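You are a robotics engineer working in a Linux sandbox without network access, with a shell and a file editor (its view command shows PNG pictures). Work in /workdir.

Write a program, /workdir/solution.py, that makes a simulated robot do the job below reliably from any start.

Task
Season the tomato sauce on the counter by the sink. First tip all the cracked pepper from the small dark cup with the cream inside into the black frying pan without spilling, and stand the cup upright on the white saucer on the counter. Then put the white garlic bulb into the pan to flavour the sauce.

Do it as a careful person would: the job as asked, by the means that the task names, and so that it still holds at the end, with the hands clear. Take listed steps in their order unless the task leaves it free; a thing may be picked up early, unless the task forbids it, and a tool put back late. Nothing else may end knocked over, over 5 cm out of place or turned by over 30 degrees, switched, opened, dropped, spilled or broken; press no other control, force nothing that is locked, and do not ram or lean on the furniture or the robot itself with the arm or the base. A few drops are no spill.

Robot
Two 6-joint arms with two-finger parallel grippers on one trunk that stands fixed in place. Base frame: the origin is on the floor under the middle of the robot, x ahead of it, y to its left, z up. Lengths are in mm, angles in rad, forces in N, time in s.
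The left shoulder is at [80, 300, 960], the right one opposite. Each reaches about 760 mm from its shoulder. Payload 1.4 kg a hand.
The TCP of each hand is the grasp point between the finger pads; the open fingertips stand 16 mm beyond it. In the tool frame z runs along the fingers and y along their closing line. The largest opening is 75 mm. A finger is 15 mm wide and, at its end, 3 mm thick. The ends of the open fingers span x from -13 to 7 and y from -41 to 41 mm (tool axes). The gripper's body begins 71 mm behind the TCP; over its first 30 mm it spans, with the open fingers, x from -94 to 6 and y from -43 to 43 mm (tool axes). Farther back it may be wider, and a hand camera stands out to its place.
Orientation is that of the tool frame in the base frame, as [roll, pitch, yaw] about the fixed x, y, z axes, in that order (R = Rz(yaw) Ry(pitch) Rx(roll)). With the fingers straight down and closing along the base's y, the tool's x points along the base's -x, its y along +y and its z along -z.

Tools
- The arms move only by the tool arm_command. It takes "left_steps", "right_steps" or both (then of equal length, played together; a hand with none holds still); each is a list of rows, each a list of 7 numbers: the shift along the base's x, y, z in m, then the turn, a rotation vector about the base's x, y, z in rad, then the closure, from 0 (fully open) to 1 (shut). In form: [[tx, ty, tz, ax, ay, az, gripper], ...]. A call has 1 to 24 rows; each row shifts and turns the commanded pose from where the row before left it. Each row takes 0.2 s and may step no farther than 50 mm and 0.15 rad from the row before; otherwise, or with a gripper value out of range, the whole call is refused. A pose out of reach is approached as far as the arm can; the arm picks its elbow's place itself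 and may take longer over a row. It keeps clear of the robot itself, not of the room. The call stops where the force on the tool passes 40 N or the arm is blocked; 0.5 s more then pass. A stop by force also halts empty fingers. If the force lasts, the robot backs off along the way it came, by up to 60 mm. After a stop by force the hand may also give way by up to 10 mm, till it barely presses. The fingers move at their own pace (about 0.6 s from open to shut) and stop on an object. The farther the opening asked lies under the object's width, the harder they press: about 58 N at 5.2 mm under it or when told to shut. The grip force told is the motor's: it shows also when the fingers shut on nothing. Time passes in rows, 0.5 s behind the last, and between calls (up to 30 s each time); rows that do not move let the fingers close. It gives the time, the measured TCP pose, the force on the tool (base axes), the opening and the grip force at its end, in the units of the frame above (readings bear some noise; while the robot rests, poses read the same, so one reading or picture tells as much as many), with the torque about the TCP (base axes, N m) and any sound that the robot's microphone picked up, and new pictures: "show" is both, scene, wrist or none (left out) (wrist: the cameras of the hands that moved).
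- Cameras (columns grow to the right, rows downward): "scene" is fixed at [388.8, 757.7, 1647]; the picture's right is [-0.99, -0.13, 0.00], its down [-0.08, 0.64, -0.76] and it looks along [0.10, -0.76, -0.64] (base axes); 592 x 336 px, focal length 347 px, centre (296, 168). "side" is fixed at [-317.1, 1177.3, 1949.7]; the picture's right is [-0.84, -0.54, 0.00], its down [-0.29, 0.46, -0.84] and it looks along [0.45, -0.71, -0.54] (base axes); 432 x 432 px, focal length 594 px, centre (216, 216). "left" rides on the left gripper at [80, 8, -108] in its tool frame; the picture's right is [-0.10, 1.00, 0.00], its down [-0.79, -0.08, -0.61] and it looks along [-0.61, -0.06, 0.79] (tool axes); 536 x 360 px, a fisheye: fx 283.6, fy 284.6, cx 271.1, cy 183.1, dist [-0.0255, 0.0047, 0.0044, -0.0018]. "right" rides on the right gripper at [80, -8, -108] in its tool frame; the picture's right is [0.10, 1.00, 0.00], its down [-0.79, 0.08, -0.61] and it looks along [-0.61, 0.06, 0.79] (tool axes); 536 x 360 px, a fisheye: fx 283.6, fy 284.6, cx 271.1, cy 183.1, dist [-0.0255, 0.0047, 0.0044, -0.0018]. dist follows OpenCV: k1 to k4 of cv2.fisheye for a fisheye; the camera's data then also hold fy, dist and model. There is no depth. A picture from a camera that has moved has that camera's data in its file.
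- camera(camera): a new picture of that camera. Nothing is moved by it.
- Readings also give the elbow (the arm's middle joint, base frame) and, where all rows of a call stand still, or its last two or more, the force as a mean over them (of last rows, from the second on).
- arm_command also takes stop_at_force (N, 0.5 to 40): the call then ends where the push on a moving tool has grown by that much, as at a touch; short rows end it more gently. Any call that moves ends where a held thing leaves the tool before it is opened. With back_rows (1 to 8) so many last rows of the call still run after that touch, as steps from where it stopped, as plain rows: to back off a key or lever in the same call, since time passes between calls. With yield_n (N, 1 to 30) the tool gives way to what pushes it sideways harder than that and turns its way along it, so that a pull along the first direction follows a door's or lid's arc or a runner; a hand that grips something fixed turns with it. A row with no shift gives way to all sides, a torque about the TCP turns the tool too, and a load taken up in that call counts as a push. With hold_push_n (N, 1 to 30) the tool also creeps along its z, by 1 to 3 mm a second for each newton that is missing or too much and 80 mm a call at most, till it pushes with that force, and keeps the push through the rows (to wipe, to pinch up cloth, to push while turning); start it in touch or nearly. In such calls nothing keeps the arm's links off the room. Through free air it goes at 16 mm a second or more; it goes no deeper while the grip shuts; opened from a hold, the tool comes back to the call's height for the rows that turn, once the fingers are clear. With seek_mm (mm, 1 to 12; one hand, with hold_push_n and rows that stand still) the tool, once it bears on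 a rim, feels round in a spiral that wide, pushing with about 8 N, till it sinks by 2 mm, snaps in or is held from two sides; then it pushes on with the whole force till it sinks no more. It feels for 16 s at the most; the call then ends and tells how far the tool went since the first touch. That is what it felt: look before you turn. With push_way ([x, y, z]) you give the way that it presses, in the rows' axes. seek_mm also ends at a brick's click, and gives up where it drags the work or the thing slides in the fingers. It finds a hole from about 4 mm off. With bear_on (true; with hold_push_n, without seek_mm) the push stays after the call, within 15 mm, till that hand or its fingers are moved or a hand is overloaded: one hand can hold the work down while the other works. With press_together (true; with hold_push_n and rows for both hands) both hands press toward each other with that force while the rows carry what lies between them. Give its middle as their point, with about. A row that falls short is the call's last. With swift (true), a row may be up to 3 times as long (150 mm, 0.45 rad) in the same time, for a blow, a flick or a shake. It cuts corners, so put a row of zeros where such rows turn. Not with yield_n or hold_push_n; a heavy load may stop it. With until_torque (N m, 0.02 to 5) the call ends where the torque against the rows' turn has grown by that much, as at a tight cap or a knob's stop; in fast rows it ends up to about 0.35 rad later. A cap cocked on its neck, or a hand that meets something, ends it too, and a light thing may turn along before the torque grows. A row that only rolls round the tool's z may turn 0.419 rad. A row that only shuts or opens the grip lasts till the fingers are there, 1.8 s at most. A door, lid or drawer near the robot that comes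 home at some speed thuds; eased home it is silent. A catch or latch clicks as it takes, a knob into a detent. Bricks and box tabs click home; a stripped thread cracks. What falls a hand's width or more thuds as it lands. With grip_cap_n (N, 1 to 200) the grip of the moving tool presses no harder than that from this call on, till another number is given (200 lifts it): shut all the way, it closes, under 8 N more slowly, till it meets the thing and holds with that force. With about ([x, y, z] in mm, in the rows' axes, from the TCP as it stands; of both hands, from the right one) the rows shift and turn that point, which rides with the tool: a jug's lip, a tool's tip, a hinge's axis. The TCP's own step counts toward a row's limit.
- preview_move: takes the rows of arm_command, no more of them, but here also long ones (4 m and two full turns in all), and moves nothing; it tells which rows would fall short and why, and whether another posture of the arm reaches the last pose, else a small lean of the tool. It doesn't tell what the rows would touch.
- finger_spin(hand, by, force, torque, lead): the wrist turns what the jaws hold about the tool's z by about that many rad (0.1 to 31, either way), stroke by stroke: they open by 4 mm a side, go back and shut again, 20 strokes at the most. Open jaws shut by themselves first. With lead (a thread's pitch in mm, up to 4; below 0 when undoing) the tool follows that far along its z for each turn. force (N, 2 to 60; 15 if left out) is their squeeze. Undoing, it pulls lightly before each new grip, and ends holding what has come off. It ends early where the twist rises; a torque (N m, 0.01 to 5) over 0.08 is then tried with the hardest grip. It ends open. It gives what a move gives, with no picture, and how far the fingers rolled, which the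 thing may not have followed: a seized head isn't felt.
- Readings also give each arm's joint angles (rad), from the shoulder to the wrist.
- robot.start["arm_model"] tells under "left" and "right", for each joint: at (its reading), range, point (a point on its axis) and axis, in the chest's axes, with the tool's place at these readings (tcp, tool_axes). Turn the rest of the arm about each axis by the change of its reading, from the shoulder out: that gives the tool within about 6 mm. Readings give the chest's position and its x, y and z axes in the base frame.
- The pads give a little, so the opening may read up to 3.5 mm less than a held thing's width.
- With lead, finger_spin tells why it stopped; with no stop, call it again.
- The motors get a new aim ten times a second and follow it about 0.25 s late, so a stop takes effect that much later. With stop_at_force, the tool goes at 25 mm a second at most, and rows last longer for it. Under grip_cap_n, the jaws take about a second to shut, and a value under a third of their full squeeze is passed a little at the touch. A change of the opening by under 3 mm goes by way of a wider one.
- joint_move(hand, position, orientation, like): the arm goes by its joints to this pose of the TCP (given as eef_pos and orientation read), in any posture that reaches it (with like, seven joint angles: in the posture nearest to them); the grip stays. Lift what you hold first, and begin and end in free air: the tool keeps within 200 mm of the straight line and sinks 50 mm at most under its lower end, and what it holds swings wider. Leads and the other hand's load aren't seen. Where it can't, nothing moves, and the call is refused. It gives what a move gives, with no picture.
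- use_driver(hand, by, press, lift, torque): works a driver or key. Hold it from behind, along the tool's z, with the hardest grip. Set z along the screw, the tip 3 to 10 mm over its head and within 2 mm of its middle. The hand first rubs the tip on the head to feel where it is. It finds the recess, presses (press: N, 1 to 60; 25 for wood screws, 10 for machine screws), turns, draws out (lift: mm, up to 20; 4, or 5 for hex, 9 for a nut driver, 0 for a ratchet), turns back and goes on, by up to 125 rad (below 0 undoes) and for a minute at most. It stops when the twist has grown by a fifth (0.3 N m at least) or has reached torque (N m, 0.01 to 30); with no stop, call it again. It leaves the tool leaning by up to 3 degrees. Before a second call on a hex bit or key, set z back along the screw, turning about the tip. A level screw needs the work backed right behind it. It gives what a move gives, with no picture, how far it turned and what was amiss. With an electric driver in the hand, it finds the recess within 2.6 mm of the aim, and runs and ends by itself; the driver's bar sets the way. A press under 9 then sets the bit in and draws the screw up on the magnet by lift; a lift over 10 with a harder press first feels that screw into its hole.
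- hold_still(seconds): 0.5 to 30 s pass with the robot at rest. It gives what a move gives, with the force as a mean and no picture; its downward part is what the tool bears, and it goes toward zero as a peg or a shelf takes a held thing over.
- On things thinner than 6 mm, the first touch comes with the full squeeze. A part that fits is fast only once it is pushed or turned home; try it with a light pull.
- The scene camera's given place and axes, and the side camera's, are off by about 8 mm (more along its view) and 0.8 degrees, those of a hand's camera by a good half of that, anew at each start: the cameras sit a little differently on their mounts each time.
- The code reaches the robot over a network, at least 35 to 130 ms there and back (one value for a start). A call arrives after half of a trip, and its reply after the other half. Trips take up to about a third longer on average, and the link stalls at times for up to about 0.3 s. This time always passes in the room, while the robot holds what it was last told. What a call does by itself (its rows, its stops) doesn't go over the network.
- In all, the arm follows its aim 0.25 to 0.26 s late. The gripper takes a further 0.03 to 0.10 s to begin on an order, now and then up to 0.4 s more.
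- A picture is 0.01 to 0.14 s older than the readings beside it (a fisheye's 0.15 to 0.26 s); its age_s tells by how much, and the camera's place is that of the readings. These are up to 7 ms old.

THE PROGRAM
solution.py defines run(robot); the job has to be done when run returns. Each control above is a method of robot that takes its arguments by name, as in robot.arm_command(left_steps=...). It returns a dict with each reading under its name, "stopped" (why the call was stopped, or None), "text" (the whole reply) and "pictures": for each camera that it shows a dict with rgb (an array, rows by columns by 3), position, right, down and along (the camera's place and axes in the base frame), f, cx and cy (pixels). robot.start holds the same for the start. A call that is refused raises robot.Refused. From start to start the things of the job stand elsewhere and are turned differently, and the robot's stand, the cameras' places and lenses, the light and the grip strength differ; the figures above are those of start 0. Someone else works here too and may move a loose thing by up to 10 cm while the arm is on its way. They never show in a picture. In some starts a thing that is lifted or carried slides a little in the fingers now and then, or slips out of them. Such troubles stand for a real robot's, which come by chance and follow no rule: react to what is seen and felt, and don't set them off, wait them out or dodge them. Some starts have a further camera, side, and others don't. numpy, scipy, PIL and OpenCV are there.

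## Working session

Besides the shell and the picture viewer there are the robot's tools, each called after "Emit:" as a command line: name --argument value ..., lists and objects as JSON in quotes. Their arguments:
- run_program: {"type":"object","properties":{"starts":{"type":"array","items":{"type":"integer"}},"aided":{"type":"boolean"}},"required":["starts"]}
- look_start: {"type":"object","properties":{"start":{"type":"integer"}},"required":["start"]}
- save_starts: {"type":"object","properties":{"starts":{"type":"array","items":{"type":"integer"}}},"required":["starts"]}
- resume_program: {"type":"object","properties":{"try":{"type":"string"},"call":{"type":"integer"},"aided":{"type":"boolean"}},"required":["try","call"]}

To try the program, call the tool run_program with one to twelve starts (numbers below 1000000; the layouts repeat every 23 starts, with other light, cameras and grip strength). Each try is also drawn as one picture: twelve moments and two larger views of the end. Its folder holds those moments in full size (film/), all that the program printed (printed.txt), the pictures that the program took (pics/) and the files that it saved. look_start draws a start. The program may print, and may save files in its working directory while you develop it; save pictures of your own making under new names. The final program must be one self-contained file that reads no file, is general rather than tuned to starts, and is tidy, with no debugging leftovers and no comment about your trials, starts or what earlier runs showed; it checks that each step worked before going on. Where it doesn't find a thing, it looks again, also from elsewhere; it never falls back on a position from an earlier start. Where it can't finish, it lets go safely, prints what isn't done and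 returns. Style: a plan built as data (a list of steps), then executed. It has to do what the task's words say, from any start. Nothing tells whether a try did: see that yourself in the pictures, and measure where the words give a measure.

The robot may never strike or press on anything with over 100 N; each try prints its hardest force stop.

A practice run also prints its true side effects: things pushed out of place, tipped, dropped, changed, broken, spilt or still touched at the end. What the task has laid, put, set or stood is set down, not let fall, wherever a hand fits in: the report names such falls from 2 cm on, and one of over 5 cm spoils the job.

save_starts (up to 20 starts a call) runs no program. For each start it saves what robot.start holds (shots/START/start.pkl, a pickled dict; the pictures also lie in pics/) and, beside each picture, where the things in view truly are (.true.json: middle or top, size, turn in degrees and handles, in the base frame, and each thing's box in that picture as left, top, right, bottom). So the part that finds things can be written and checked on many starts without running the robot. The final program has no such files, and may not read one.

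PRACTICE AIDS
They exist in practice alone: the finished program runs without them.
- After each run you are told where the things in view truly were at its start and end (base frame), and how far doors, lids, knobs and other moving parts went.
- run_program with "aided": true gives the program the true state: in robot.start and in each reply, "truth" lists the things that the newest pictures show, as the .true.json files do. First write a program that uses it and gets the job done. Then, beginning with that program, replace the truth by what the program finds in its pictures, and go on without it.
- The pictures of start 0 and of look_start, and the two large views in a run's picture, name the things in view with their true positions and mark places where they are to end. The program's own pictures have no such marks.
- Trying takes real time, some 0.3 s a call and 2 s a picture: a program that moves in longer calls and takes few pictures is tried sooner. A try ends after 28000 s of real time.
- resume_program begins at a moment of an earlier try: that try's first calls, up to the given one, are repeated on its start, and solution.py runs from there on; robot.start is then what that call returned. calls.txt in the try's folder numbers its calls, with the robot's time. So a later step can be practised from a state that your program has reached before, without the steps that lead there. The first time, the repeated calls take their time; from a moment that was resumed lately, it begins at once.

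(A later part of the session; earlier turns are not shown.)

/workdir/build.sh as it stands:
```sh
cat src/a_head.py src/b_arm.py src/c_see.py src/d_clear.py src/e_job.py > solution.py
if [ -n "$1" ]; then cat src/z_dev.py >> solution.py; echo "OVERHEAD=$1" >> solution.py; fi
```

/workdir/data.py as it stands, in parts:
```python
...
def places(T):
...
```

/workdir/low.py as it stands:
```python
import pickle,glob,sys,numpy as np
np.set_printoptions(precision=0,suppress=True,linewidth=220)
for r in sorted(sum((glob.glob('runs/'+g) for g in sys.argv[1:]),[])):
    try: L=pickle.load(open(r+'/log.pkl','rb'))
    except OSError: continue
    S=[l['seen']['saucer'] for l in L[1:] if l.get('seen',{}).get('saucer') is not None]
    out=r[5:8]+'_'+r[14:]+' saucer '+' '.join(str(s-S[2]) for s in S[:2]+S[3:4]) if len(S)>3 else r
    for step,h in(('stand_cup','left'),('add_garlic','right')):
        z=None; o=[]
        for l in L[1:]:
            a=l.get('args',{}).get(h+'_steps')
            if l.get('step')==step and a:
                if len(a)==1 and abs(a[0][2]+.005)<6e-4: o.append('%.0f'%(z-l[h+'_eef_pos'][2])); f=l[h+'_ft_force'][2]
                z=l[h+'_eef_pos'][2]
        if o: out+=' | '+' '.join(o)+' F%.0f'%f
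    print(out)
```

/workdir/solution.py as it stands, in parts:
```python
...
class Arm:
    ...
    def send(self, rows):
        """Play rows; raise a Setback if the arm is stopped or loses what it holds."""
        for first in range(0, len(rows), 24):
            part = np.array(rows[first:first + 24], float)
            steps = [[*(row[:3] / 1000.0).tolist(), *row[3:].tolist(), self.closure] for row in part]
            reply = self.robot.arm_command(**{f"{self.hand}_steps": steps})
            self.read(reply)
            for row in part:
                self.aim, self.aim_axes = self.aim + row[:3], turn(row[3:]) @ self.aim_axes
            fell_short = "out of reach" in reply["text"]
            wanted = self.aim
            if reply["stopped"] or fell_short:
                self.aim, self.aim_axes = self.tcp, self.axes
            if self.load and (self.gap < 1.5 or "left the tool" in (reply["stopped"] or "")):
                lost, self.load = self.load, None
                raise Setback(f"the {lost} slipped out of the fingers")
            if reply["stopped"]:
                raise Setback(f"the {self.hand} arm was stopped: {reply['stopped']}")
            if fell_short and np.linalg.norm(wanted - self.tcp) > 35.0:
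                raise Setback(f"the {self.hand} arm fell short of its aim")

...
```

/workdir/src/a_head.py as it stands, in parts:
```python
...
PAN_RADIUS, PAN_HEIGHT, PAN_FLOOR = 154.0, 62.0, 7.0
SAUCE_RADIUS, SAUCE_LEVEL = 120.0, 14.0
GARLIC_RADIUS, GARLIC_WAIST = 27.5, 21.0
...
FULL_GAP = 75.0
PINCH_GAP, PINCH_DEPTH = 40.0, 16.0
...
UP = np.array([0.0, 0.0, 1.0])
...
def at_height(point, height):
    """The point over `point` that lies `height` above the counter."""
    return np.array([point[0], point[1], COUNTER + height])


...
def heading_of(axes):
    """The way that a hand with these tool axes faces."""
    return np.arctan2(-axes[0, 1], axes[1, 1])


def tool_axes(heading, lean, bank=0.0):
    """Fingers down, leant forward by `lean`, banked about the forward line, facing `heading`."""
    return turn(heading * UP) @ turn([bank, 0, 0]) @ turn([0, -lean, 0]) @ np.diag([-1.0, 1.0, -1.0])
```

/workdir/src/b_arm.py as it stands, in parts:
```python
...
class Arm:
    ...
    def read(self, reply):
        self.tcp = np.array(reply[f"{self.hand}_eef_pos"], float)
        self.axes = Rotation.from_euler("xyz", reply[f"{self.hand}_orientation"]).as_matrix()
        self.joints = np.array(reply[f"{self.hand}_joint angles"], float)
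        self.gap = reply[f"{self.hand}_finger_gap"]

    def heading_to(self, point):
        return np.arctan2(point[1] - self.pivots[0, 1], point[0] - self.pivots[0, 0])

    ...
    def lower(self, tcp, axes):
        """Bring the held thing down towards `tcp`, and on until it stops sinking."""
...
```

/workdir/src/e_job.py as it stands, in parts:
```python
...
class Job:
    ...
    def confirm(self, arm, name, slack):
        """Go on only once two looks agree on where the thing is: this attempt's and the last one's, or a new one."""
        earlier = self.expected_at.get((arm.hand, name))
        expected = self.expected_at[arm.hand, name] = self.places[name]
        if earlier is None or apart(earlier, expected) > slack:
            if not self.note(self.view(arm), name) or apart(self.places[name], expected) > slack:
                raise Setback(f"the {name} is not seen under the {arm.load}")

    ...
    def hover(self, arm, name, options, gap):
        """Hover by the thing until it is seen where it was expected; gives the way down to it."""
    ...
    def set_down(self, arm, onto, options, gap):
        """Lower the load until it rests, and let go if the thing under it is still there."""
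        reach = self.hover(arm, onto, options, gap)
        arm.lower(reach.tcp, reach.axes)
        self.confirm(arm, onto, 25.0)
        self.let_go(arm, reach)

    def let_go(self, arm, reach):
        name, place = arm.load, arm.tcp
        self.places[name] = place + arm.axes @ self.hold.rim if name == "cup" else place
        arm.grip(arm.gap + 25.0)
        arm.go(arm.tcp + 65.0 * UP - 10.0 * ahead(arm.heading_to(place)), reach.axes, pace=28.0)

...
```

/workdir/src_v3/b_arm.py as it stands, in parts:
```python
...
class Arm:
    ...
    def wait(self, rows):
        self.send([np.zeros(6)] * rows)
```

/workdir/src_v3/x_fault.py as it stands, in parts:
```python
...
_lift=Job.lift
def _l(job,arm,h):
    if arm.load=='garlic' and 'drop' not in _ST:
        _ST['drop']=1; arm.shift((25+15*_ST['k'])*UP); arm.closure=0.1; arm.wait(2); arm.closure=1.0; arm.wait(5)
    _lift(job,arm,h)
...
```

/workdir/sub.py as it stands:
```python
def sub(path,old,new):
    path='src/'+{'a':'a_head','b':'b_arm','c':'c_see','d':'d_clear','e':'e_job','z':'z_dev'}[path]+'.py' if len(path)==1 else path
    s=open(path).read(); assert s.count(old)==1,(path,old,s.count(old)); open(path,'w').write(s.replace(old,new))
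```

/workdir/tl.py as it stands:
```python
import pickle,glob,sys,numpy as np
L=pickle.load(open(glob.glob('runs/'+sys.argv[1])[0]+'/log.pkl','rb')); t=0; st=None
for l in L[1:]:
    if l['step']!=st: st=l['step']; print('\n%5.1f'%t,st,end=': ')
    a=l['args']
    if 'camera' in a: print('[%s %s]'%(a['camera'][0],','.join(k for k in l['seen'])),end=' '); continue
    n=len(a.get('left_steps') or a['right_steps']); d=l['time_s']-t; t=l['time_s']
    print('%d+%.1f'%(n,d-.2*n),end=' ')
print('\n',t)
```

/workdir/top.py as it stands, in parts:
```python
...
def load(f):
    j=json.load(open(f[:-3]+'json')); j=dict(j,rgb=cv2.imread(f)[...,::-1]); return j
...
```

View /workdir/v/a.png

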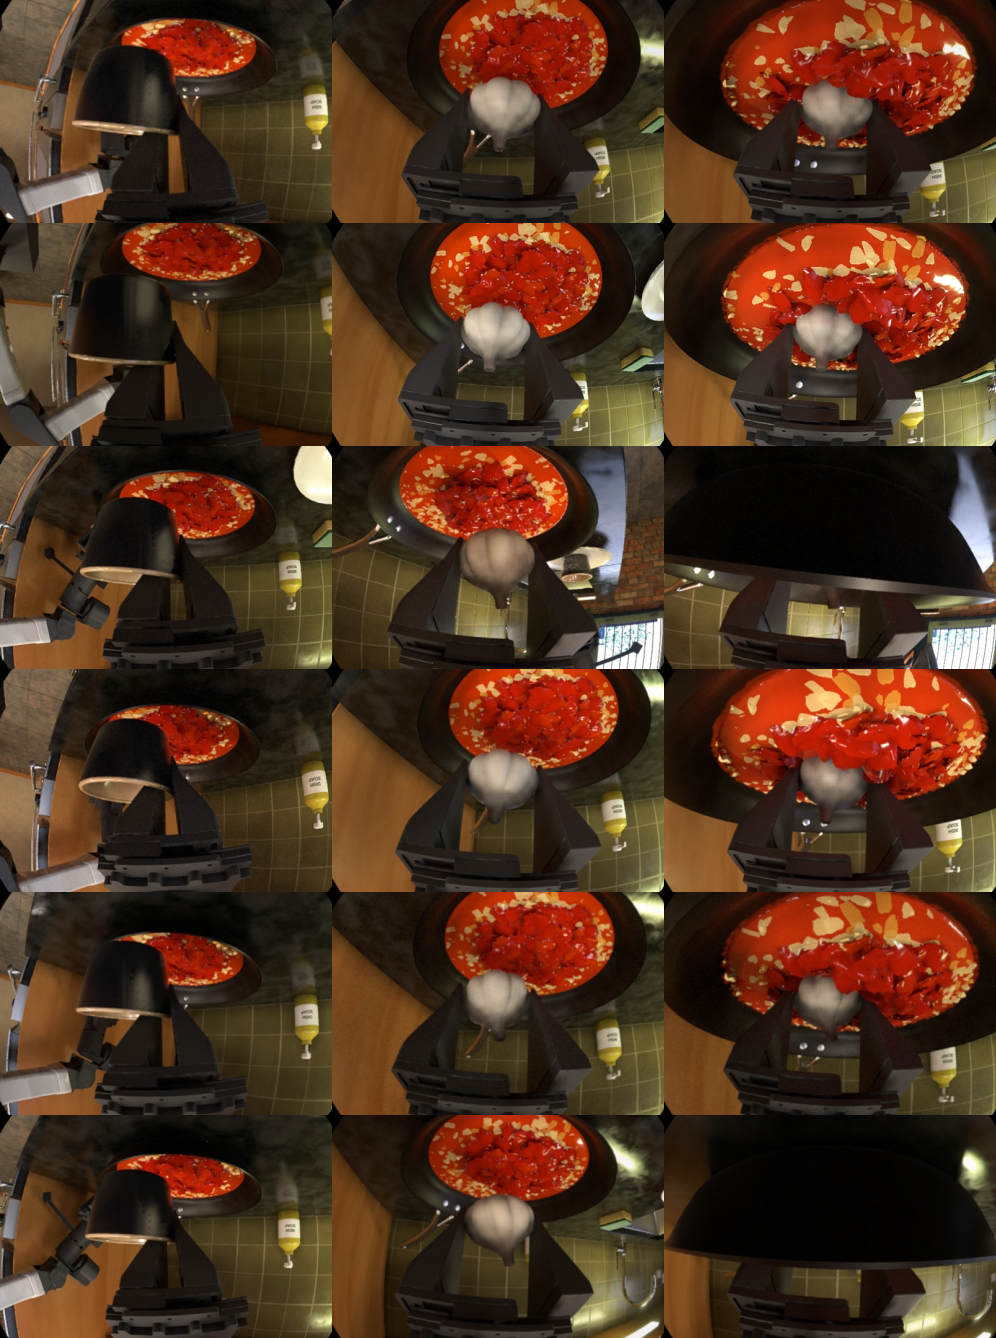

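```bash
cd /workdir && sed -i 's/a\[0\]\[2\]+.005/a[0][2]+.010/; s/s-S\[2\]) for s in S\[:2\]+S\[3:4\]/s-S[1]) for s in S[:1]+S[2:3]/' low.py && python low.py '036*'; python - <<'E'
import pickle,numpy as np
np.set_printoptions(precision=1,suppress=True,linewidth=220)
for s in (0,21):
  L=pickle.load(open(f'runs/036_start{s}/log.pkl','rb'))
  for l in L[1:]:
    if l['step'] in('add_garlic','lift_garlic','check_garlic') and 'right_steps' in l['args']:
        a=np.array(l['args']['right_steps']); g=[t['centre'] for t in l.get('truth',[]) if t['name']=='garlic bulb']
        print(len(a),a[:,:3].sum(0)*1000,np.abs(a[:,3:6]).sum(0).round(2),l['right_eef_pos'],l['right_ft_force'],l['right_finger_gap'],g)
E
```

```text
036_0 saucer [-2.  2.  4.] [ 0. -3.  0.] | 6 -0 F6 | 9 10 7 6 1 F7
036_10 saucer [-1.  1.  6.] [ 4. -5.  0.] | 6 0 F7 | 9 10 6 3 1 F8
036_11 saucer [ 2. -9. -5.] [ 0.  1. -1.] | 4 -0 F3 | 9 10 2 9 11 3 F3
036_12 saucer [-0. -7. -5.] [-0.  1. -0.] | 6 3 F4 | 10 6 5 2 F6
036_17 saucer [-0. -6. -5.] [-0.  0. -1.] | 7 1 F4 | 8 8 2 F6
036_21 saucer [ 4. -9. -3.] [-0. -1.  0.] | 7 0 F5 | 8 8 4 2 7 11 4 2 F4
6 [-30.3   0.3 126.4] [0.  0.1 0. ] [500.7, -308.6, 1004.4] [11.1, 1.9, 3.8] 55.9 [[501.0, -314.0, 1013.0]]
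13 [ -7.6 192.6 -19.5] [0.1 0.1 1.1] [487.9, -118.2, 990.8] [-2.8, -1.6, -0.9] 55.9 [[493.0, -121.0, 998.0]]
4 [ 17.5   0.9 -66.9] [0. 0. 0.] [507.0, -112.9, 928.3] [1.0, 0.5, 1.5] 55.9 [[512.0, -114.0, 936.0]]
1 [  1.2  -1.3 -10. ] [0. 0. 0.] [508.9, -114.4, 919.2] [-2.4, 0.3, 1.6] 55.9 [[513.0, -116.0, 927.0]]
1 [  0.1  -0.4 -10. ] [0. 0. 0.] [509.2, -114.8, 909.0] [0.2, 1.0, 1.6] 55.9 [[514.0, -116.0, 917.0]]
1 [ -0.1  -0.1 -10. ] [0. 0. 0.] [510.3, -114.6, 901.9] [0.5, 1.3, 2.9] 55.9 [[515.0, -116.0, 910.0]]
1 [ -0.8  -0.2 -10. ] [0. 0. 0.] [513.7, -112.8, 895.9] [2.3, 2.2, 4.8] 56.2 [[518.0, -114.0, 904.0]]
1 [ -2.8  -1.3 -10. ] [0. 0. 0.] [517.4, -111.4, 895.0] [2.8, 2.1, 6.8] 56.2 [[522.0, -113.0, 903.0]]
2 [0. 0. 0.] [0. 0. 0.] [516.6, -110.4, 893.1] [2.1, 1.9, 5.6] 74.8 [[507.0, -119.0, 907.0]]
4 [ 0.7  4.1 85. ] [0. 0. 0.] [506.8, -114.8, 961.1] [-11.4, -5.1, -3.2] 75.0 [[505.0, -120.0, 907.0]]
7 [-16.8  -8.3  44.1] [0.  0.  0.6] [490.4, -122.6, 992.0] [0.3, 0.5, -0.8] 75.0 [[505.0, -120.0, 907.0]]
6 [-30.   -2.1 133.2] [0. 0. 0.] [593.7, -262.4, 998.7] [-1.9, 0.6, -2.9] 52.8 [[600.0, -259.0, 1008.0]]
8 [-30.8 175.5 -20. ] [0.1 0.  0. ] [558.9, -90.3, 997.4] [-0.6, 0.3, 1.6] 52.8 [[565.0, -84.0, 1008.0]]
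5 [ 28.8  11.8 -80.8] [0. 0. 0.] [589.2, -76.3, 913.7] [6.0, 2.4, 2.3] 52.8 [[596.0, -70.0, 923.0]]
1 [  1.3   0.2 -10. ] [0. 0. 0.] [591.7, -75.2, 905.3] [2.2, 0.7, 1.9] 52.8 [[598.0, -69.0, 915.0]]
1 [ -0.2  -0.5 -10. ] [0. 0. 0.] [593.5, -74.8, 896.8] [4.9, 2.2, 2.4] 52.8 [[600.0, -68.0, 907.0]]
1 [ -1.3  -0.7 -10. ] [0. 0. 0.] [598.6, -72.5, 892.3] [0.6, -0.1, 3.3] 53.0 [[605.0, -66.0, 903.0]]
1 [ -4.4  -2.1 -10. ] [0. 0. 0.] [600.4, -70.8, 890.5] [6.2, 2.4, 6.5] 53.0 [[607.0, -65.0, 903.0]]
1 [13.7  8.3 -0. ] [0. 0. 0.] [610.1, -67.1, 891.8] [-10.5, -5.3, 1.6] 53.0 [[616.0, -61.0, 904.0]]
6 [ -0.6  -0.3 112.9] [0.  0.1 0. ] [598.1, -71.5, 968.6] [10.4, 4.7, 1.9] 52.8 [[604.0, -66.0, 979.0]]
2 [-0.4 -0.2 36.2] [0.  0.1 0. ] [598.2, -73.0, 1000.0] [-4.8, -1.8, -5.0] 52.8 [[602.0, -66.0, 1012.0]]
5 [-31.2 -14.4 -28.2] [0. 0. 0.] [568.4, -86.9, 980.7] [7.1, 2.3, 1.3] 52.8 [[574.0, -81.0, 993.0]]
5 [ 26.8   9.5 -79.1] [0. 0. 0.] [594.3, -76.5, 913.4] [-2.4, -0.9, 0.5] 52.8 [[599.0, -70.0, 926.0]]
1 [  0.4   0.2 -10. ] [0. 0. 0.] [595.2, -76.6, 906.2] [-0.4, 0.0, 1.4] 52.8 [[600.0, -70.0, 919.0]]
1 [ -0.1   0.3 -10. ] [0. 0. 0.] [597.0, -75.5, 895.3] [5.2, 3.0, 1.9] 52.8 [[601.0, -69.0, 908.0]]
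1 [ -1.2  -0.4 -10. ] [0. 0. 0.] [600.2, -73.9, 891.3] [1.2, 1.4, 2.1] 52.8 [[604.0, -67.0, 905.0]]
1 [ -3.1  -1.4 -10. ] [0. 0. 0.] [604.4, -70.6, 888.8] [7.7, 3.3, 4.0] 53.0 [[609.0, -65.0, 903.0]]
2 [0. 0. 0.] [0. 0. 0.] [600.8, -72.9, 882.5] [3.0, 0.0, 1.7] 74.9 [[604.0, -66.0, 907.0]]
3 [ 0.4  0.7 76.6] [0. 0. 0.] [592.1, -76.8, 937.8] [0.3, 0.0, -2.8] 74.9 [[602.0, -66.0, 907.0]]
4 [-36.6 -14.6  38.5] [0.  0.1 0.2] [552.1, -87.1, 975.2] [1.1, 1.6, -1.8] 74.9 [[601.0, -66.0, 907.0]]
```

```bash
cd /workdir && python - <<'E'
from sub import sub
sub('e','''    def set_down(self, arm, onto, options, gap):
        """Lower the load until it rests, and let go if the thing under it is still there."""
        reach = self.hover(arm, onto, options, gap)
        arm.lower(reach.tcp, reach.axes)
        self.confirm(arm, onto, 25.0)
        self.let_go(arm, reach)

''','')
sub('e','''        self.set_down(self.left, "saucer", partial(cup_stands, self.hold), PINCH_GAP)
''','''        arm = self.left
        reach = self.hover(arm, "saucer", partial(cup_stands, self.hold), PINCH_GAP)
        arm.lower(reach.tcp, reach.axes)
        self.confirm(arm, "saucer", 25.0)
        self.let_go(arm, reach)
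''')
sub('e','''        self.set_down(self.right, "pan", garlic_rests, FULL_GAP)
''','''        arm = self.right
        reach = self.hover(arm, "pan", garlic_rests, FULL_GAP)
        arm.lower(reach.tcp, reach.axes)
        self.let_go(arm, reach)
''')
sub('e','''    def confirm(self, arm, name, slack):
        """Go on only once two looks agree on where the thing is: this attempt's and the last one's, or a new one."""
        earlier = self.expected_at.get((arm.hand, name))
        expected = self.expected_at[arm.hand, name] = self.places[name]
''','''    def confirm(self, arm, name, slack):
        """Go on only if a new look, or the last attempt's, agrees on where the thing is."""
        earlier = self.expected_at.get(name)
        expected = self.expected_at[name] = self.places[name]
''')
sub('b','< 3.3 else 0','< 4.5 else 0')
sub('d','at_height(pan, SAUCE_LEVEL + GARLIC_WAIST) - short','at_height(pan, PAN_FLOOR + GARLIC_WAIST) - short')
sub('d','hover = tcp + 85.0 * UP','hover = tcp + 92.0 * UP')
sub('d','axes = tool_axes(arm.heading_to(place), lean)','axes = tool_axes(heading_of(arm.aim_axes), lean)')
E
sh build.sh && python fake.py "range(23)" 2>&1 | cut -c1-190 | awk -F'|' '{print $1,$5}'; sh build.sh 0
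```

```text
0 w-410  513,-116 s-34 l20 c25 $1 228 33 12 1.7 room 36
1 w-360  537,-40 s15 l29 c24 $3 221 33 12 1.8 room 36
2 w-410  485,-117 s-34 l20 c25 $0 223 33 12 1.5 room 36
3 w-410  500,-66 s11 l23 c21 $1 219 33 12 1.9 room 36
4 w-360  558,-74 s5 l29 c25 $3 228 33 12 1.9 room 36
5 w-410  536,-62 s-22 l26 c24 $3 221 33 12 1.5 room 36
6 w-360  525,-76 s-21 l26 c25 $3 224 33 12 1.5 room 36
7 w-360  553,-74 s5 l29 c25 $3 229 33 12 2.0 room 36
8 w-410  449,-111 s-34 l17 c30 $0 226 31 12 3.4 room 36
9 w-410  536,-70 s13 l26 c26 $3 222 33 12 2.3 room 36
10 w-410  413,-120 s-34 l20 c25 $0 214 31 12 2.9 room 36
11 w-310  540,29 s-20 l37 c22 $5 225 33 12 2.8 room 36
12 w-460  481,-190 s-8 l43 c26 $3 228 33 12 1.6 room 36
13 w-410  512,-70 s17 l23 c21 $1 227 31 12 2.1 room 36
14 w-310  458,-25 s-5 l23 c21 $0 214 33 12 2.5 room 36
15 w-360  446,-72 s-8 l23 c21 $2 213 33 12 2.8 room 36
16 w-410  517,-116 s-34 l20 c25 $1 228 33 12 1.8 room 36
17 w-460  554,-165 s13 l32 c23 $3 223 33 12 1.8 room 36
18 w-360  485,-103 s-23 l46 c22 $4 219 33 12 1.5 room 36
19 w-410  488,-117 s-34 l20 c25 $0 226 33 12 1.6 room 36
20 w-360  468,-71 s-7 l23 c21 $2 215 33 12 1.5 room 36
21 w-360  594,-73 s-2 l34 c24 $3 227 33 12 1.8 room 36
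22 w-410  517,-116 s-34 l20 c25 $1 233 31 12 2.0 room 36
```

Emit:
run_program --starts '[146,125,140,17,11,21]' --aided true

```text
start 146: the program ran to its end; ended at 78 s after 46 calls; force stops 0; side effects: none; picture: runs/037_start146/film.png
truly, at the start (base frame, mm): pepper cup middle [594.0, 190.0, 895.0], turned 127.0 degrees; frying pan middle [590.0, -162.0, 928.0], turned -35.0 degrees; saucer middle [410.0, 178.0, 882.0], turned -90.0 degrees; garlic bulb middle [470.0, -302.0, 896.0], turned -90.0 degrees; dishwasher start button middle [312.0, -280.0, 751.0], slid to -0.0 (shut 0.0, open 2.0)
truly, at the end (base frame, mm): pepper cup middle [415.0, 177.0, 909.0], turned 132.0 degrees; frying pan middle [590.0, -162.0, 928.0], turned -35.0 degrees; saucer middle [410.0, 178.0, 882.0], turned -90.0 degrees; garlic bulb middle [459.0, -108.0, 909.0], turned -5.0 degrees; sponge middle [650.0, 330.0, 886.0]; dishwasher program dial middle [303.0, 0.0, 757.0], turned to 0.0 degrees (shut 0.0, open 240.0)
truly, parts that move: dishwasher start button slides from 0 (shut) to 2 (open) mm: -0 at the start, -0 to -0 on the way, -0 at the end; dishwasher power button slides from 0 (shut) to 2 (open) mm: -0 at the start, -0 to -0 on the way, -0 at the end; dishwasher program dial turns from 0 (shut) to 240 (open) degrees: 0 at the start, 0 to 0 on the way, 0 at the end; dish soap pump slides from 0 (shut) to 13 (open) mm: -0 at the start, -0 to -0 on the way, -0 at the end; lower oven mode dial turns from 0 (shut) to 270 (open) degrees: 0 at the start, 0 to 0 on the way, 0 at the end
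Done: the pepper is in the pan.
Done: the cup stands on the saucer.
Done: the garlic is in the pan.

start 125: the program ran to its end; ended at 81 s after 46 calls; force stops 0; side effects: none; picture: runs/037_start125/film.png
truly, at the start (base frame, mm): pepper cup middle [538.0, 214.0, 895.0], turned -87.0 degrees; frying pan middle [554.0, -170.0, 928.0], turned -35.0 degrees; saucer middle [374.0, 170.0, 882.0], turned -90.0 degrees; garlic bulb middle [434.0, -310.0, 896.0], turned -90.0 degrees; sponge middle [650.0, 280.0, 886.0]; dishwasher program dial middle [303.0, -50.0, 757.0], turned to 0.0 degrees (shut 0.0, open 240.0)
truly, at the end (base frame, mm): pepper cup middle [379.0, 173.0, 909.0], turned -97.0 degrees; frying pan middle [554.0, -170.0, 928.0], turned -35.0 degrees; saucer middle [374.0, 170.0, 882.0], turned -90.0 degrees; garlic bulb middle [424.0, -119.0, 908.0], turned -7.0 degrees; dishwasher program dial middle [303.0, -50.0, 757.0], turned to 0.0 degrees (shut 0.0, open 240.0); sponge middle [650.0, 280.0, 886.0]; lower oven mode dial middle [284.0, -629.0, 989.0], turned to 0.0 degrees (shut 0.0, open 270.0)
truly, parts that move: dishwasher program dial turns from 0 (shut) to 240 (open) degrees: 0 at the start, 0 to 0 on the way, 0 at the end; dish soap pump slides from 0 (shut) to 13 (open) mm: -0 at the start, -0 to -0 on the way, -0 at the end; lower oven mode dial turns from 0 (shut) to 270 (open) degrees: 0 at the start, 0 to 0 on the way, 0 at the end; dishwasher start button slides from 0 (shut) to 2 (open) mm: -0 at the start, -0 to -0 on the way, -0 at the end; dishwasher power button slides from 0 (shut) to 2 (open) mm: -0 at the start, -0 to -0 on the way, -0 at the end; dishwasher door turns from 0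 (shut) to 88 (open) degrees: -0 at the start, -0 to -0 on the way, -0 at the end
Done: the pepper is in the pan.
Done: the cup stands on the saucer.
Done: the garlic is in the pan.

start 140: the program ran to its end; ended at 83 s after 50 calls; force stops 0; side effects: none; picture: runs/037_start140/film.png
truly, at the start (base frame, mm): pepper cup middle [597.0, 177.0, 895.0], turned 101.0 degrees; frying pan middle [627.0, -170.0, 928.0], turned -35.0 degrees; saucer middle [447.0, 170.0, 882.0], turned -90.0 degrees; garlic bulb middle [507.0, -310.0, 896.0], turned -90.0 degrees; dishwasher start button middle [412.0, -330.0, 751.0], slid to -0.0 (shut 0.0, open 2.0); dishwasher program dial middle [403.0, -50.0, 757.0], turned to 0.0 degrees (shut 0.0, open 240.0); dishwasher power button middle [412.0, 10.0, 751.0], slid to -0.0 (shut 0.0, open 2.0); lower oven mode dial middle [384.0, -629.0, 989.0], turned to 0.0 degrees (shut 0.0, open 270.0); sponge middle [750.0, 280.0, 886.0]
truly, at the end (base frame, mm): pepper cup middle [445.0, 168.0, 909.0], turned 113.0 degrees; frying pan middle [627.0, -170.0, 928.0], turned -35.0 degrees; saucer middle [447.0, 170.0, 882.0], turned -90.0 degrees; garlic bulb middle [494.0, -119.0, 909.0], turned -9.0 degrees; dishwasher start button middle [412.0, -330.0, 751.0], slid to -0.0 (shut 0.0, open 2.0); dishwasher program dial middle [403.0, -50.0, 757.0], turned to 0.0 degrees (shut 0.0, open 240.0); dishwasher power button middle [412.0, 10.0, 751.0], slid to -0.0 (shut 0.0, open 2.0); lower oven mode dial middle [384.0, -629.0, 989.0], turned to 0.0 degrees (shut 0.0, open 270.0)
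truly, parts that move: dishwasher start button slides from 0 (shut) to 2 (open) mm: -0 at the start, -0 to -0 on the way, -0 at the end; dishwasher program dial turns from 0 (shut) to 240 (open) degrees: 0 at the start, 0 to 0 on the way, 0 at the end; dishwasher power button slides from 0 (shut) to 2 (open) mm: -0 at the start, -0 to -0 on the way, -0 at the end; lower oven mode dial turns from 0 (shut) to 270 (open) degrees: 0 at the start, 0 to 0 on the way, 0 at the end; dish soap pump slides from 0 (shut) to 13 (open) mm: -0 at the start, -0 to -0 on the way, -0 at the end; dishwasher door turns from 0 (shut) to 88 (open) degrees: -0 at the start, -0 to -0 on the way, -0 at the end
Done: the pepper is in the pan.
Done: the cup stands on the saucer.
Done: the garlic is in the pan.

start 17: the program ran to its end; ended at 80 s after 48 calls; force stops 0; side effects: none; picture: runs/037_start17/film.png
truly, at the start (base frame, mm): pepper cup middle [682.0, 70.0, 895.0], turned -90.0 degrees; frying pan middle [712.0, -220.0, 928.0], turned -35.0 degrees; saucer middle [462.0, 219.0, 882.0], turned -121.0 degrees; garlic bulb middle [592.0, -360.0, 896.0], turned -90.0 degrees; dishwasher start button middle [362.0, -380.0, 751.0], slid to -0.0 (shut 0.0, open 2.0); dishwasher program dial middle [353.0, -100.0, 757.0], turned to 0.0 degrees (shut 0.0, open 240.0); dishwasher power button middle [362.0, -40.0, 751.0], slid to -0.0 (shut 0.0, open 2.0); sponge middle [700.0, 230.0, 886.0]
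truly, at the end (base frame, mm): pepper cup middle [461.0, 220.0, 909.0], turned -99.0 degrees; frying pan middle [712.0, -220.0, 928.0], turned -35.0 degrees; saucer middle [462.0, 219.0, 882.0], turned -121.0 degrees; garlic bulb middle [580.0, -154.0, 907.0], turned -9.0 degrees; dishwasher program dial middle [353.0, -100.0, 757.0], turned to 0.0 degrees (shut 0.0, open 240.0); dishwasher start button middle [362.0, -380.0, 751.0], slid to -0.0 (shut 0.0, open 2.0); dishwasher power button middle [362.0, -40.0, 751.0], slid to -0.0 (shut 0.0, open 2.0); sponge middle [700.0, 230.0, 886.0]
truly, parts that move: dishwasher start button slides from 0 (shut) to 2 (open) mm: -0 at the start, -0 to -0 on the way, -0 at the end; dishwasher program dial turns from 0 (shut) to 240 (open) degrees: 0 at the start, 0 to 0 on the way, 0 at the end; dishwasher power button slides from 0 (shut) to 2 (open) mm: -0 at the start, -0 to -0 on the way, -0 at the end; dish soap pump slides from 0 (shut) to 13 (open) mm: -0 at the start, -0 to -0 on the way, -0 at the end; lower oven mode dial turns from 0 (shut) to 270 (open) degrees: 0 at the start, 0 to 0 on the way, 0 at the end
Done: the pepper is in the pan.
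Done: the cup stands on the saucer.
Done: the garlic is in the pan.

start 11: the program ran to its end; ended at 81 s after 48 calls; force stops 0; side effects: none; picture: runs/037_start11/film.png
truly, at the start (base frame, mm): pepper cup middle [660.0, 283.0, 895.0], turned -90.0 degrees; frying pan middle [690.0, -7.0, 928.0], turned -35.0 degrees; saucer middle [510.0, 333.0, 882.0], turned -90.0 degrees; garlic bulb middle [580.0, -164.0, 896.0], turned -90.0 degrees; dishwasher start button middle [412.0, -230.0, 751.0], slid to -0.0 (shut 0.0, open 2.0); dishwasher power button middle [412.0, 110.0, 751.0], slid to -0.0 (shut 0.0, open 2.0); dishwasher program dial middle [403.0, 50.0, 757.0], turned to 0.0 degrees (shut 0.0, open 240.0); sponge middle [750.0, 380.0, 886.0]
truly, at the end (base frame, mm): pepper cup middle [510.0, 332.0, 909.0], turned -77.0 degrees; frying pan middle [690.0, -7.0, 928.0], turned -35.0 degrees; saucer middle [510.0, 333.0, 882.0], turned -90.0 degrees; garlic bulb middle [542.0, 29.0, 908.0], turned -79.0 degrees; lower oven mode dial middle [384.0, -529.0, 989.0], turned to 0.0 degrees (shut 0.0, open 270.0); dishwasher start button middle [412.0, -230.0, 751.0], slid to -0.0 (shut 0.0, open 2.0); dishwasher power button middle [412.0, 110.0, 751.0], slid to -0.0 (shut 0.0, open 2.0); dishwasher program dial middle [403.0, 50.0, 757.0], turned to 0.0 degrees (shut 0.0, open 240.0)
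truly, parts that move: dishwasher start button slides from 0 (shut) to 2 (open) mm: -0 at the start, -0 to -0 on the way, -0 at the end; dishwasher power button slides from 0 (shut) to 2 (open) mm: -0 at the start, -0 to -0 on the way, -0 at the end; dishwasher program dial turns from 0 (shut) to 240 (open) degrees: 0 at the start, 0 to 0 on the way, 0 at the end; lower oven mode dial turns from 0 (shut) to 270 (open) degrees: 0 at the start, 0 to 0 on the way, 0 at the end; dish soap pump slides from 0 (shut) to 13 (open) mm: -0 at the start, -0 to -0 on the way, -0 at the end; dishwasher door turns from 0 (shut) to 88 (open) degrees: -0 at the start, -0 to -0 on the way, -0 at the end
Done: the pepper is in the pan.
Done: the cup stands on the saucer.
Done: the garlic is in the pan.

start 21: the program ran to its end; ended at 82 s after 50 calls; force stops 0; side effects: none; picture: runs/037_start21/film.png
truly, at the start (base frame, mm): pepper cup middle [720.0, 170.0, 895.0], turned -90.0 degrees; frying pan middle [750.0, -120.0, 928.0], turned -35.0 degrees; saucer middle [479.0, 311.0, 882.0], turned -77.0 degrees; garlic bulb middle [630.0, -260.0, 896.0], turned -90.0 degrees; dishwasher start button middle [412.0, -280.0, 751.0], slid to -0.0 (shut 0.0, open 2.0); dishwasher power button middle [412.0, 60.0, 751.0], slid to -0.0 (shut 0.0, open 2.0); lower oven mode dial middle [384.0, -579.0, 989.0], turned to 0.0 degrees (shut 0.0, open 270.0); dishwasher program dial middle [403.0, 0.0, 757.0], turned to 0.0 degrees (shut 0.0, open 240.0); sponge middle [750.0, 330.0, 886.0]
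truly, at the end (base frame, mm): pepper cup middle [485.0, 307.0, 909.0], turned -69.0 degrees; frying pan middle [750.0, -120.0, 928.0], turned -35.0 degrees; saucer middle [479.0, 311.0, 882.0], turned -77.0 degrees; garlic bulb middle [597.0, -66.0, 906.0], turned -84.0 degrees; dishwasher start button middle [412.0, -280.0, 751.0], slid to -0.0 (shut 0.0, open 2.0); lower oven mode dial middle [384.0, -579.0, 989.0], turned to 0.0 degrees (shut 0.0, open 270.0); dishwasher power button middle [412.0, 60.0, 751.0], slid to -0.0 (shut 0.0, open 2.0); dishwasher program dial middle [403.0, 0.0, 757.0], turned to 0.0 degrees (shut 0.0, open 240.0)
truly, parts that move: dishwasher start button slides from 0 (shut) to 2 (open) mm: -0 at the start, -0 to -0 on the way, -0 at the end; dishwasher power button slides from 0 (shut) to 2 (open) mm: -0 at the start, -0 to -0 on the way, -0 at the end; lower oven mode dial turns from 0 (shut) to 270 (open) degrees: 0 at the start, 0 to 0 on the way, 0 at the end; dishwasher program dial turns from 0 (shut) to 240 (open) degrees: 0 at the start, 0 to 0 on the way, 0 at the end; dish soap pump slides from 0 (shut) to 13 (open) mm: -0 at the start, -0 to -0 on the way, -0 at the end
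Done: the pepper is in the pan.
Done: the cup stands on the saucer.
Done: the garlic is in the pan.
```

```bash
cd /workdir; cat lips.py endpics.py; python tl.py 037_start146; python low.py '037*'
```

```text
import sys,glob,pickle,os,numpy as np
from data import places
from specks import best
from scipy.spatial.transform import Rotation as Rot
np.set_printoptions(precision=0,suppress=True)
out=[]
for r in sorted(glob.glob('runs/*')):
    if not os.path.exists(r+'/log.pkl') or int(r[5:8])<int(sys.argv[1]): continue
    log=pickle.load(open(r+'/log.pkl','rb')); T={}; S=[]; last={}; ax=None
    for l in log:
        T.update({t['name']:t for t in l.get('truth',[])}); last=dict(last,**l)
        if 'pepper cup' not in T: continue
        R=Rot.from_euler('xyz',last['left_orientation']).as_matrix(); p=np.array(last['left_eef_pos'])
        fresh=any(t['name']=='pepper cup' for t in l.get('truth',[]))
        if last['left_finger_gap']<20 and ax is None and fresh and 'pictures' in l and l['pictures']: ax=R.T@[0,0,1]; c=R.T@(np.array(T['pepper cup']['centre'])-p)
        if ax is not None and last['left_finger_gap']<20:
            a=R@ax; d=a[2]*a-[0,0,1]; d/=np.linalg.norm(d)+1e-9
            cen=np.array(T['pepper cup']['centre']) if fresh else p+R@c
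            S.append((np.arccos(min(1,a[2])),cen+25*a+38*d,last['time_s'],fresh))
    if not S or max(s[0] for s in S)<1.8: continue
    i=int(np.argmax([s[0] for s in S])); pan=places(T)['pan']; b=best(r)
    out.append((b[0] if b else -1,r[5:],S[i][1]-pan,round(S[i][0],2),S[i][3],S[i-1][1]-pan,round(S[i-1][0],2),round(S[i][2]-S[i-1][2],1)))
for o in sorted(out,key=lambda o:o[0]): print(*o)
import sys,glob,cv2
from vis import grid
for cam,out in (('left','a'),('right','b')):
    ims=[]
    for r in sorted(glob.glob(f'runs/{sys.argv[1]}_*')):
        f=sorted(glob.glob(f'{r}/pics/*_{cam}.png'))[-1]
        im=cv2.imread(f)[:250]; cv2.putText(im,r[9:]+' '+f.split('/')[-1][:3],(5,240),0,0.6,(0,255,255),2); ims.append(im)
    cv2.imwrite(f'v/{out}.png',grid(ims,3))

  0.0 locate: 10+0.6 [l find_camera_offset,cup,find_sponge,saucer] 8+3.2 [r find_camera_offset,pan,garlic,find_wall] 
  7.4 grasp_garlic: 8+4.2 [r garlic,find_wall] 18+1.0 1+0.6 5+0.8 
 20.4 pick_cup: 9+0.6 [l cup,find_sponge] 9+1.1 1+0.8 5+0.9 [l find_hold] 8+0.8 1+0.5 [l find_hold] 
 31.7 bring_cup: 11+0.8 [l find_hold,pan] 
 34.7 pour: 20+1.3 24+0.6 1+0.5 12+0.6 
 49.1 stand_cup: 15+0.6 [l find_hold,saucer] 3+0.9 1+0.6 1+0.6 [l find_hold,saucer] 2+1.1 3+0.6 
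 58.5 check_cup: 7+0.6 [l cup,find_sponge,pepper_share,saucer] 
 60.5 lift_garlic: 5+1.2 
 62.7 add_garlic: 15+0.6 [r pan] 5+0.8 1+0.6 1+0.6 2+1.2 3+0.6 
 72.5 check_garlic: 4+0.5 [r pan,garlic,find_wall] 
 73.8 clear: 7+1.2 6+0.6 
 78.2
037_11 saucer [ 1. -8. -6.] [ 1. -0. -1.] | 3 F-1 | 2 7 2 F5
037_125 saucer [-3. -1.  8.] [ 1. -2. -1.] | 6 -0 F6 | 9 7 3 F7
037_140 saucer [-5. -4.  2.] [ 0. -0. -0.] | 10 2 F4 | 7 7 1 F8
037_146 saucer [-3. -2.  1.] [ 1. -2. -1.] | 8 0 F4 | 7 4 F7
037_17 saucer [-1. -6. -6.] [-0.  0. -0.] | 4 0 F4 | 6 4 1 F7
037_21 saucer [ 4. -9. -4.] [-0.  2. -0.] | 8 0 F4 | 4 5 2 F4
```

```bash
cd /workdir && python lips.py 37; python endpics.py 037; python - <<'E'
import pickle,glob,numpy as np
np.set_printoptions(precision=1,suppress=True,linewidth=220)
for r in sorted(glob.glob('runs/037*')):
  L=pickle.load(open(r+'/log.pkl','rb')); o=r[14:]
  for st,h,n in(('stand_cup','left','pepper cup'),('add_garlic','right','garlic bulb')):
    o+=' | '
    for l in L[1:]:
      if l['step']==st and h+'_steps' in l['args']:
        o+=' '.join('%d%s'%(t['centre'][2],'o' if l['args'][h+'_steps'][0][6]<1 else '') for t in l.get('truth',[]) if t['name']==n)+' '
  print(o)
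E
```

```text
0 037_start17 [ 33. -26.  71.] 2.09 True [  8. -16.  61.] 1.16 5.4
1 037_start140 [  8. -11. 116.] 2.06 True [ 1. -5. 71.] 1.1 5.5
1 037_start21 [ 27. -23.  87.] 2.11 True [  4. -19.  46.] 1.12 5.4
2 037_start125 [ -1.   5. 133.] 2.05 True [11.  7. 97.] 1.15 5.3
4 037_start11 [ 37. -22. 109.] 2.11 True [ 21. -15.  51.] 1.11 5.4
6 037_start146 [  5. -15. 124.] 2.07 True [  3. -10.  73.] 1.1 5.4
11 | 939 914 911 909o 909o  | 1000 914 911 905 904 908o 908o 
125 | 969 917 911 912 909o 909o  | 990 922 913 907 904 909o 909o 
140 | 966 926 916 915 909o 909o  | 988 918 911 904 904 909o 909o 
146 | 956 920 913 913 909o 909o  | 988 914 907 904 909o 909o 
17 | 943 916 911 910 909o 909o  | 999 913 908 905 904 907o 907o 
21 | 946 920 911 911 909o 909o  | 1005 913 910 905 904 906o 906o 
```

View /workdir/v/a.png

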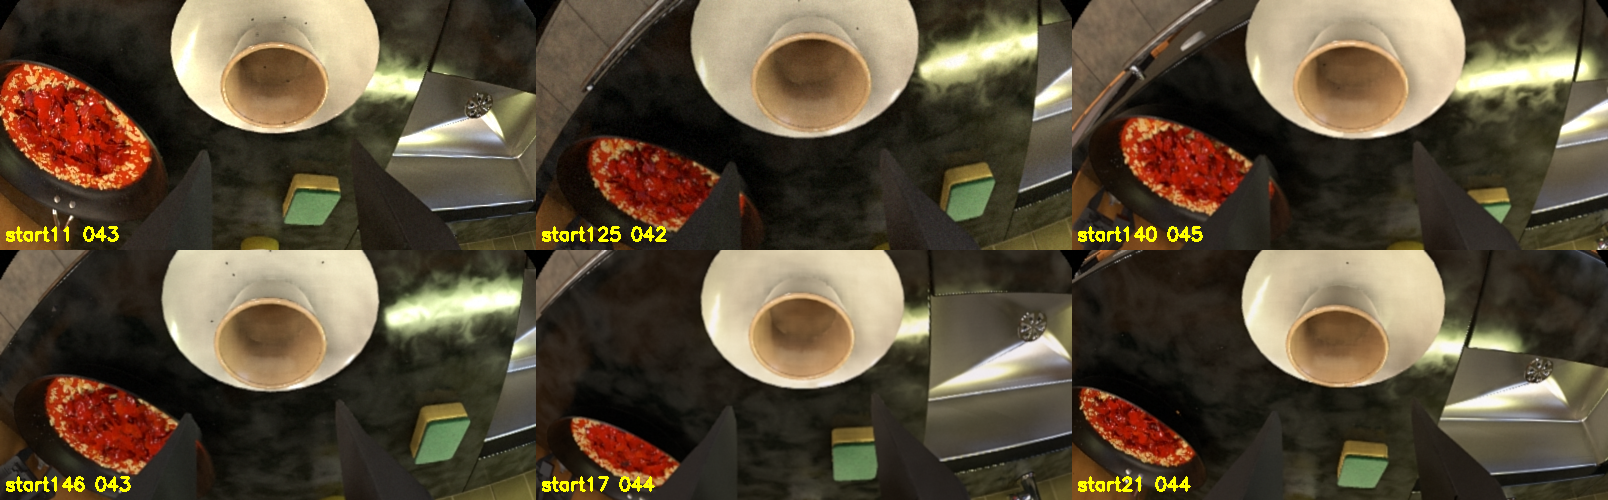

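View /workdir/v/b.png

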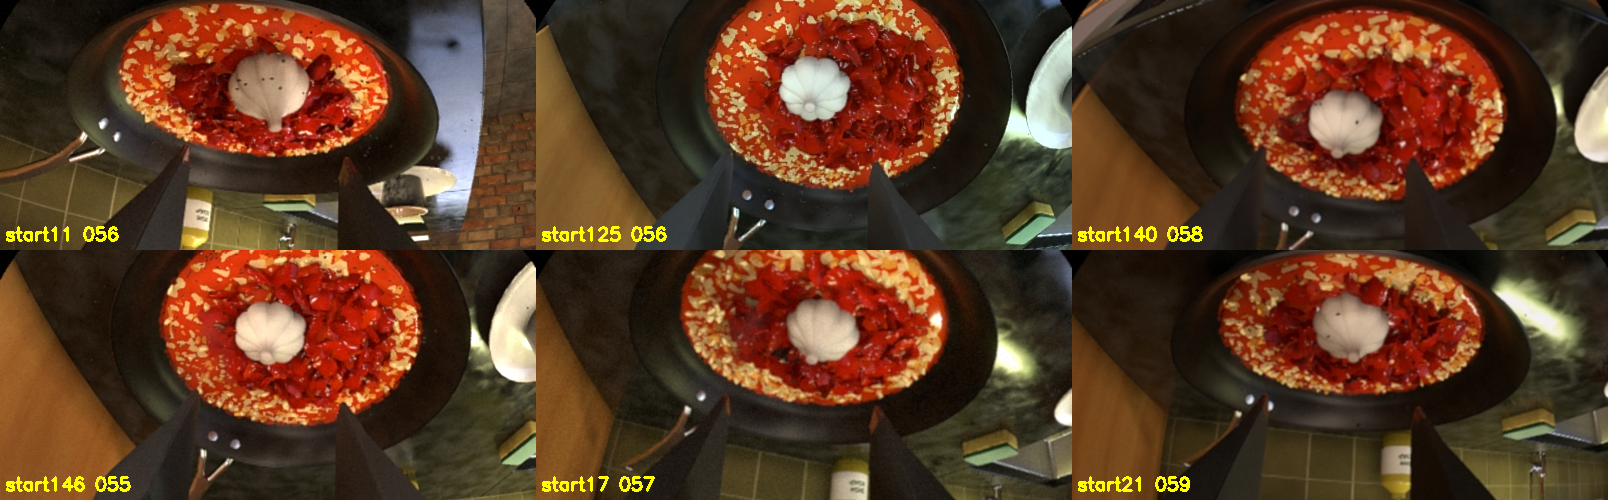

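```bash
cd /workdir && python - <<'E'
from sub import sub
sub('b','''        for _ in range(9):
            before''','''        for step in range(9):
            before''')
sub('b','(1 if self.tcp[2] < tcp[2] + 12.0 else 2)','(1 if step > 0 and self.tcp[2] < tcp[2] + 12.0 else 2)')
sub('d','pan + 30.0 * ahead','pan + 22.0 * ahead')
sub('e','turn_pace=0.06, rest=2','turn_pace=0.07, rest=3')
E
sh build.sh; cat src/x_fault.py src/x_fault2.py; python fake.py "range(0,23,2)" 0.12 2>&1 | cut -c1-150 | tail -70
```

```text
def _nopour(job): job.done.add(PEPPER_IN); print('(pour)')
PLAN=[s._replace(action=_nopour) if s.name.startswith('tip') else s for s in PLAN]
_ps=pepper_share; _ST={}
def pepper_share(v,r):
    _ST['pep']=_ST.get('pep',0)+1
    return _ps(v,r) if _ST['pep']==2 and _ST['k']%2==0 else 0.0
_hover=Job.hover
_OFF=dict(cup=[(0,22),(0,-20),(-35,0),(0,-40),(25,30),(30,-10)],saucer=[(0,45),(-40,0),(35,-30),(0,65),(20,35),(-10,-55)],garlic=[(-30,0),(0,22),(-20,-15),(22,0),(-45,10),(-14,0)])
def _h(job,arm,name,options,gap):
    r=_hover(job,arm,name,options,gap)
    if name in _OFF and name not in _ST:
        _ST[name]=1; d=np.r_[_OFF[name][_ST['k']],0.]; print('(off',name,d[:2],')'); r=r._replace(tcp=r.tcp+d)
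    return r
Job.hover=_h
_lift=Job.lift
def _l(job,arm,h):
    if arm.load=='garlic' and 'drop' not in _ST:
        _ST['drop']=1; arm.shift((25+15*_ST['k'])*UP); arm.closure=0.1; arm.wait(2); arm.closure=1.0; arm.wait(5)
    _lift(job,arm,h)
Job.lift=_l
_run2=run
def run(robot):
    x=[t for t in robot.start['truth'] if t['name']=='pepper cup'][0]['centre'][0]
    _ST.clear(); _ST['k']=int(np.argmin([abs(x-c) for c in (636,597,724,610,648,560)])); _run2(robot)

def _nopour(job): job.done.add(PEPPER_IN)
PLAN=[s._replace(action=_nopour) if s.name.startswith('tip') else s for s in PLAN]
_ST={}
def pepper_share(v,r): return 0.0
_hover=Job.hover
_OFF=dict(saucer=[(0,45),(0,100),(60,0),(0,65),(95,0),(-10,-55)],pan=[(-40,0),(0,60),(0,-90),(60,0),(-75,0),(-60,60)])
def _h(job,arm,name,options,gap):
    r=_hover(job,arm,name,options,gap)
    if name in _OFF and name not in _ST:
        _ST[name]=1; d=np.r_[_OFF[name][_ST['k']],0.]; print('(off',name,d[:2],')'); r=r._replace(tcp=r.tcp+d); job.places[name]=job.places[name]+d
    return r
Job.hover=_h
_run2=run
def run(robot):
    x=[t for t in robot.start['truth'] if t['name']=='pepper cup'][0]['centre'][0]
    _ST.clear(); _ST['k']=int(np.argmin([abs(x-c) for c in (636,597,724,610,648,560)])); _run2(robot)
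0 w-410
    Could not tip the pepper into the pan: the cup slipped out of the fingers.
    Could not bring the cup to the pan: the cup slipped out of the fingers. 482 65 27 3.9 room -45
2 w-410 244 37 15 1.8 room 36
4 w-360 237 35 13 1.8 room 36
6 w-360
    Could not stand the cup on the saucer: the cup slipped out of the fingers. 322 50 19 2.4 room 36
8 w-410
    Could not bring the cup to the pan: the pan is not seen under the cup. 277 40 16 2.3 room 36
10 w-410 211 31 12 1.5 room 36
12 w-460
    Could not tip the pepper into the pan: the cup slipped out of the fingers.
    Could not pick up the cup: the left hand cannot reach there.
    Could not pick up the cup: the left hand cannot reach there.
    Could not pick up the cup: the left hand cannot reach there.
    Could not pick up the cup: the left hand cannot reach there.
    Could not pick up the cup: the left hand cannot reach there.
    Could not pick up the cup: the left hand cannot reach there.
    Could not pick up the cup: the left hand cannot reach there.
    NOT done: the pepper is in the pan.
    NOT done: the cup stands on the saucer.
    NOT done: the garlic is in the pan. 564 68 31 6.6 room 36
14 w-310 210 33 12 1.5 room 36
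16 w-410
    Could not take hold of the garlic: the garlic is not seen where it was expected.
    Could not put the garlic into the pan: the pan is not seen where it was expected. 295 45 20 2.4 room 36
18 w-360
    Could not stand the cup on the saucer: the cup slipped out of the fingers.
    Could not stand the cup on the saucer: the cup slipped out of the fingers.
    Could not stand the cup on the saucer: the saucer is not seen under the cup.
    Could not stand the cup on the saucer: the cup slipped out of the fingers. 583 99 37 4.2 room 36
20 w-360
    Could not pick up the cup: the cup is not seen where it was expected.
    Could not tip the pepper into the pan: the cup slipped out of the fingers. 459 62 24 3.4 room -44
22 w-410 244 33 13 2.0 room 36
```

```bash
cd /workdir && timeout 500 python - <<'E'
import pickle,glob
seen=0
for r in sorted(glob.glob('runs/0[012]*')):
    if 'slip' not in open(r+'/printed.txt').read(): continue
    try: L=pickle.load(open(r+'/log.pkl','rb'))
    except OSError: print(r,'nolog'); continue
    for l in L[1:]:
        if l.get('stopped') and 'force' not in l['stopped']: print(r,l.get('step'),l['stopped'],l['left_finger_gap'],l['right_finger_gap'])
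E
```

```text
runs/010_start118 pick_cup stopped in row 9 (left hand): the held thing left the tool; the commanded pose is now the measured one 0.0 75.0
runs/012_start118 flat stopped in row 9 (left hand): the held thing left the tool; the commanded pose is now the measured one 0.0 75.0
runs/012_start118 deep stopped in row 9 (left hand): the held thing left the tool; the commanded pose is now the measured one 0.0 75.0
runs/012_start19 lean stopped in row 8 (left hand): the held thing left the tool; the commanded pose is now the measured one 0.0 75.0
```

```bash
cd /workdir && python - <<'E'
from sub import sub
sub('b','''"left the tool" in (reply["stopped"] or "")''','''f"({self.hand} hand): the held thing left" in reply["text"]''')
sub('src/x_fault.py','def _l(job,arm,h):','def _l(job,arm,h,pace):')
sub('src/x_fault.py','arm.wait(2); arm.closure=1.0; arm.wait(5)','arm.send([np.zeros(6)]*2); arm.closure=1.0; arm.send([np.zeros(6)]*5)')
sub('src/x_fault.py','_lift(job,arm,h)','_lift(job,arm,h,pace)')
import pickle
L=pickle.load(open('runs/012_start19/log.pkl','rb'))
print([l['text'][:200] for l in L[1:] if l.get('stopped')])
E
sh build.sh 0 && cat src/x_fault.py >> solution.py
```

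```text
['time_s: 91.8\nleft_eef_pos: [611.6, 230.3, 1016.4]\nleft_orientation: [-2.988, 0.904, 3.078]\nleft_ft_force: [-0.2, 0.5, 0.0]\nleft_torque: [0.01, 0.03, 0.0]\nleft_finger_gap: 0.0\nleft_grip_force: 46.3\nlef']
```

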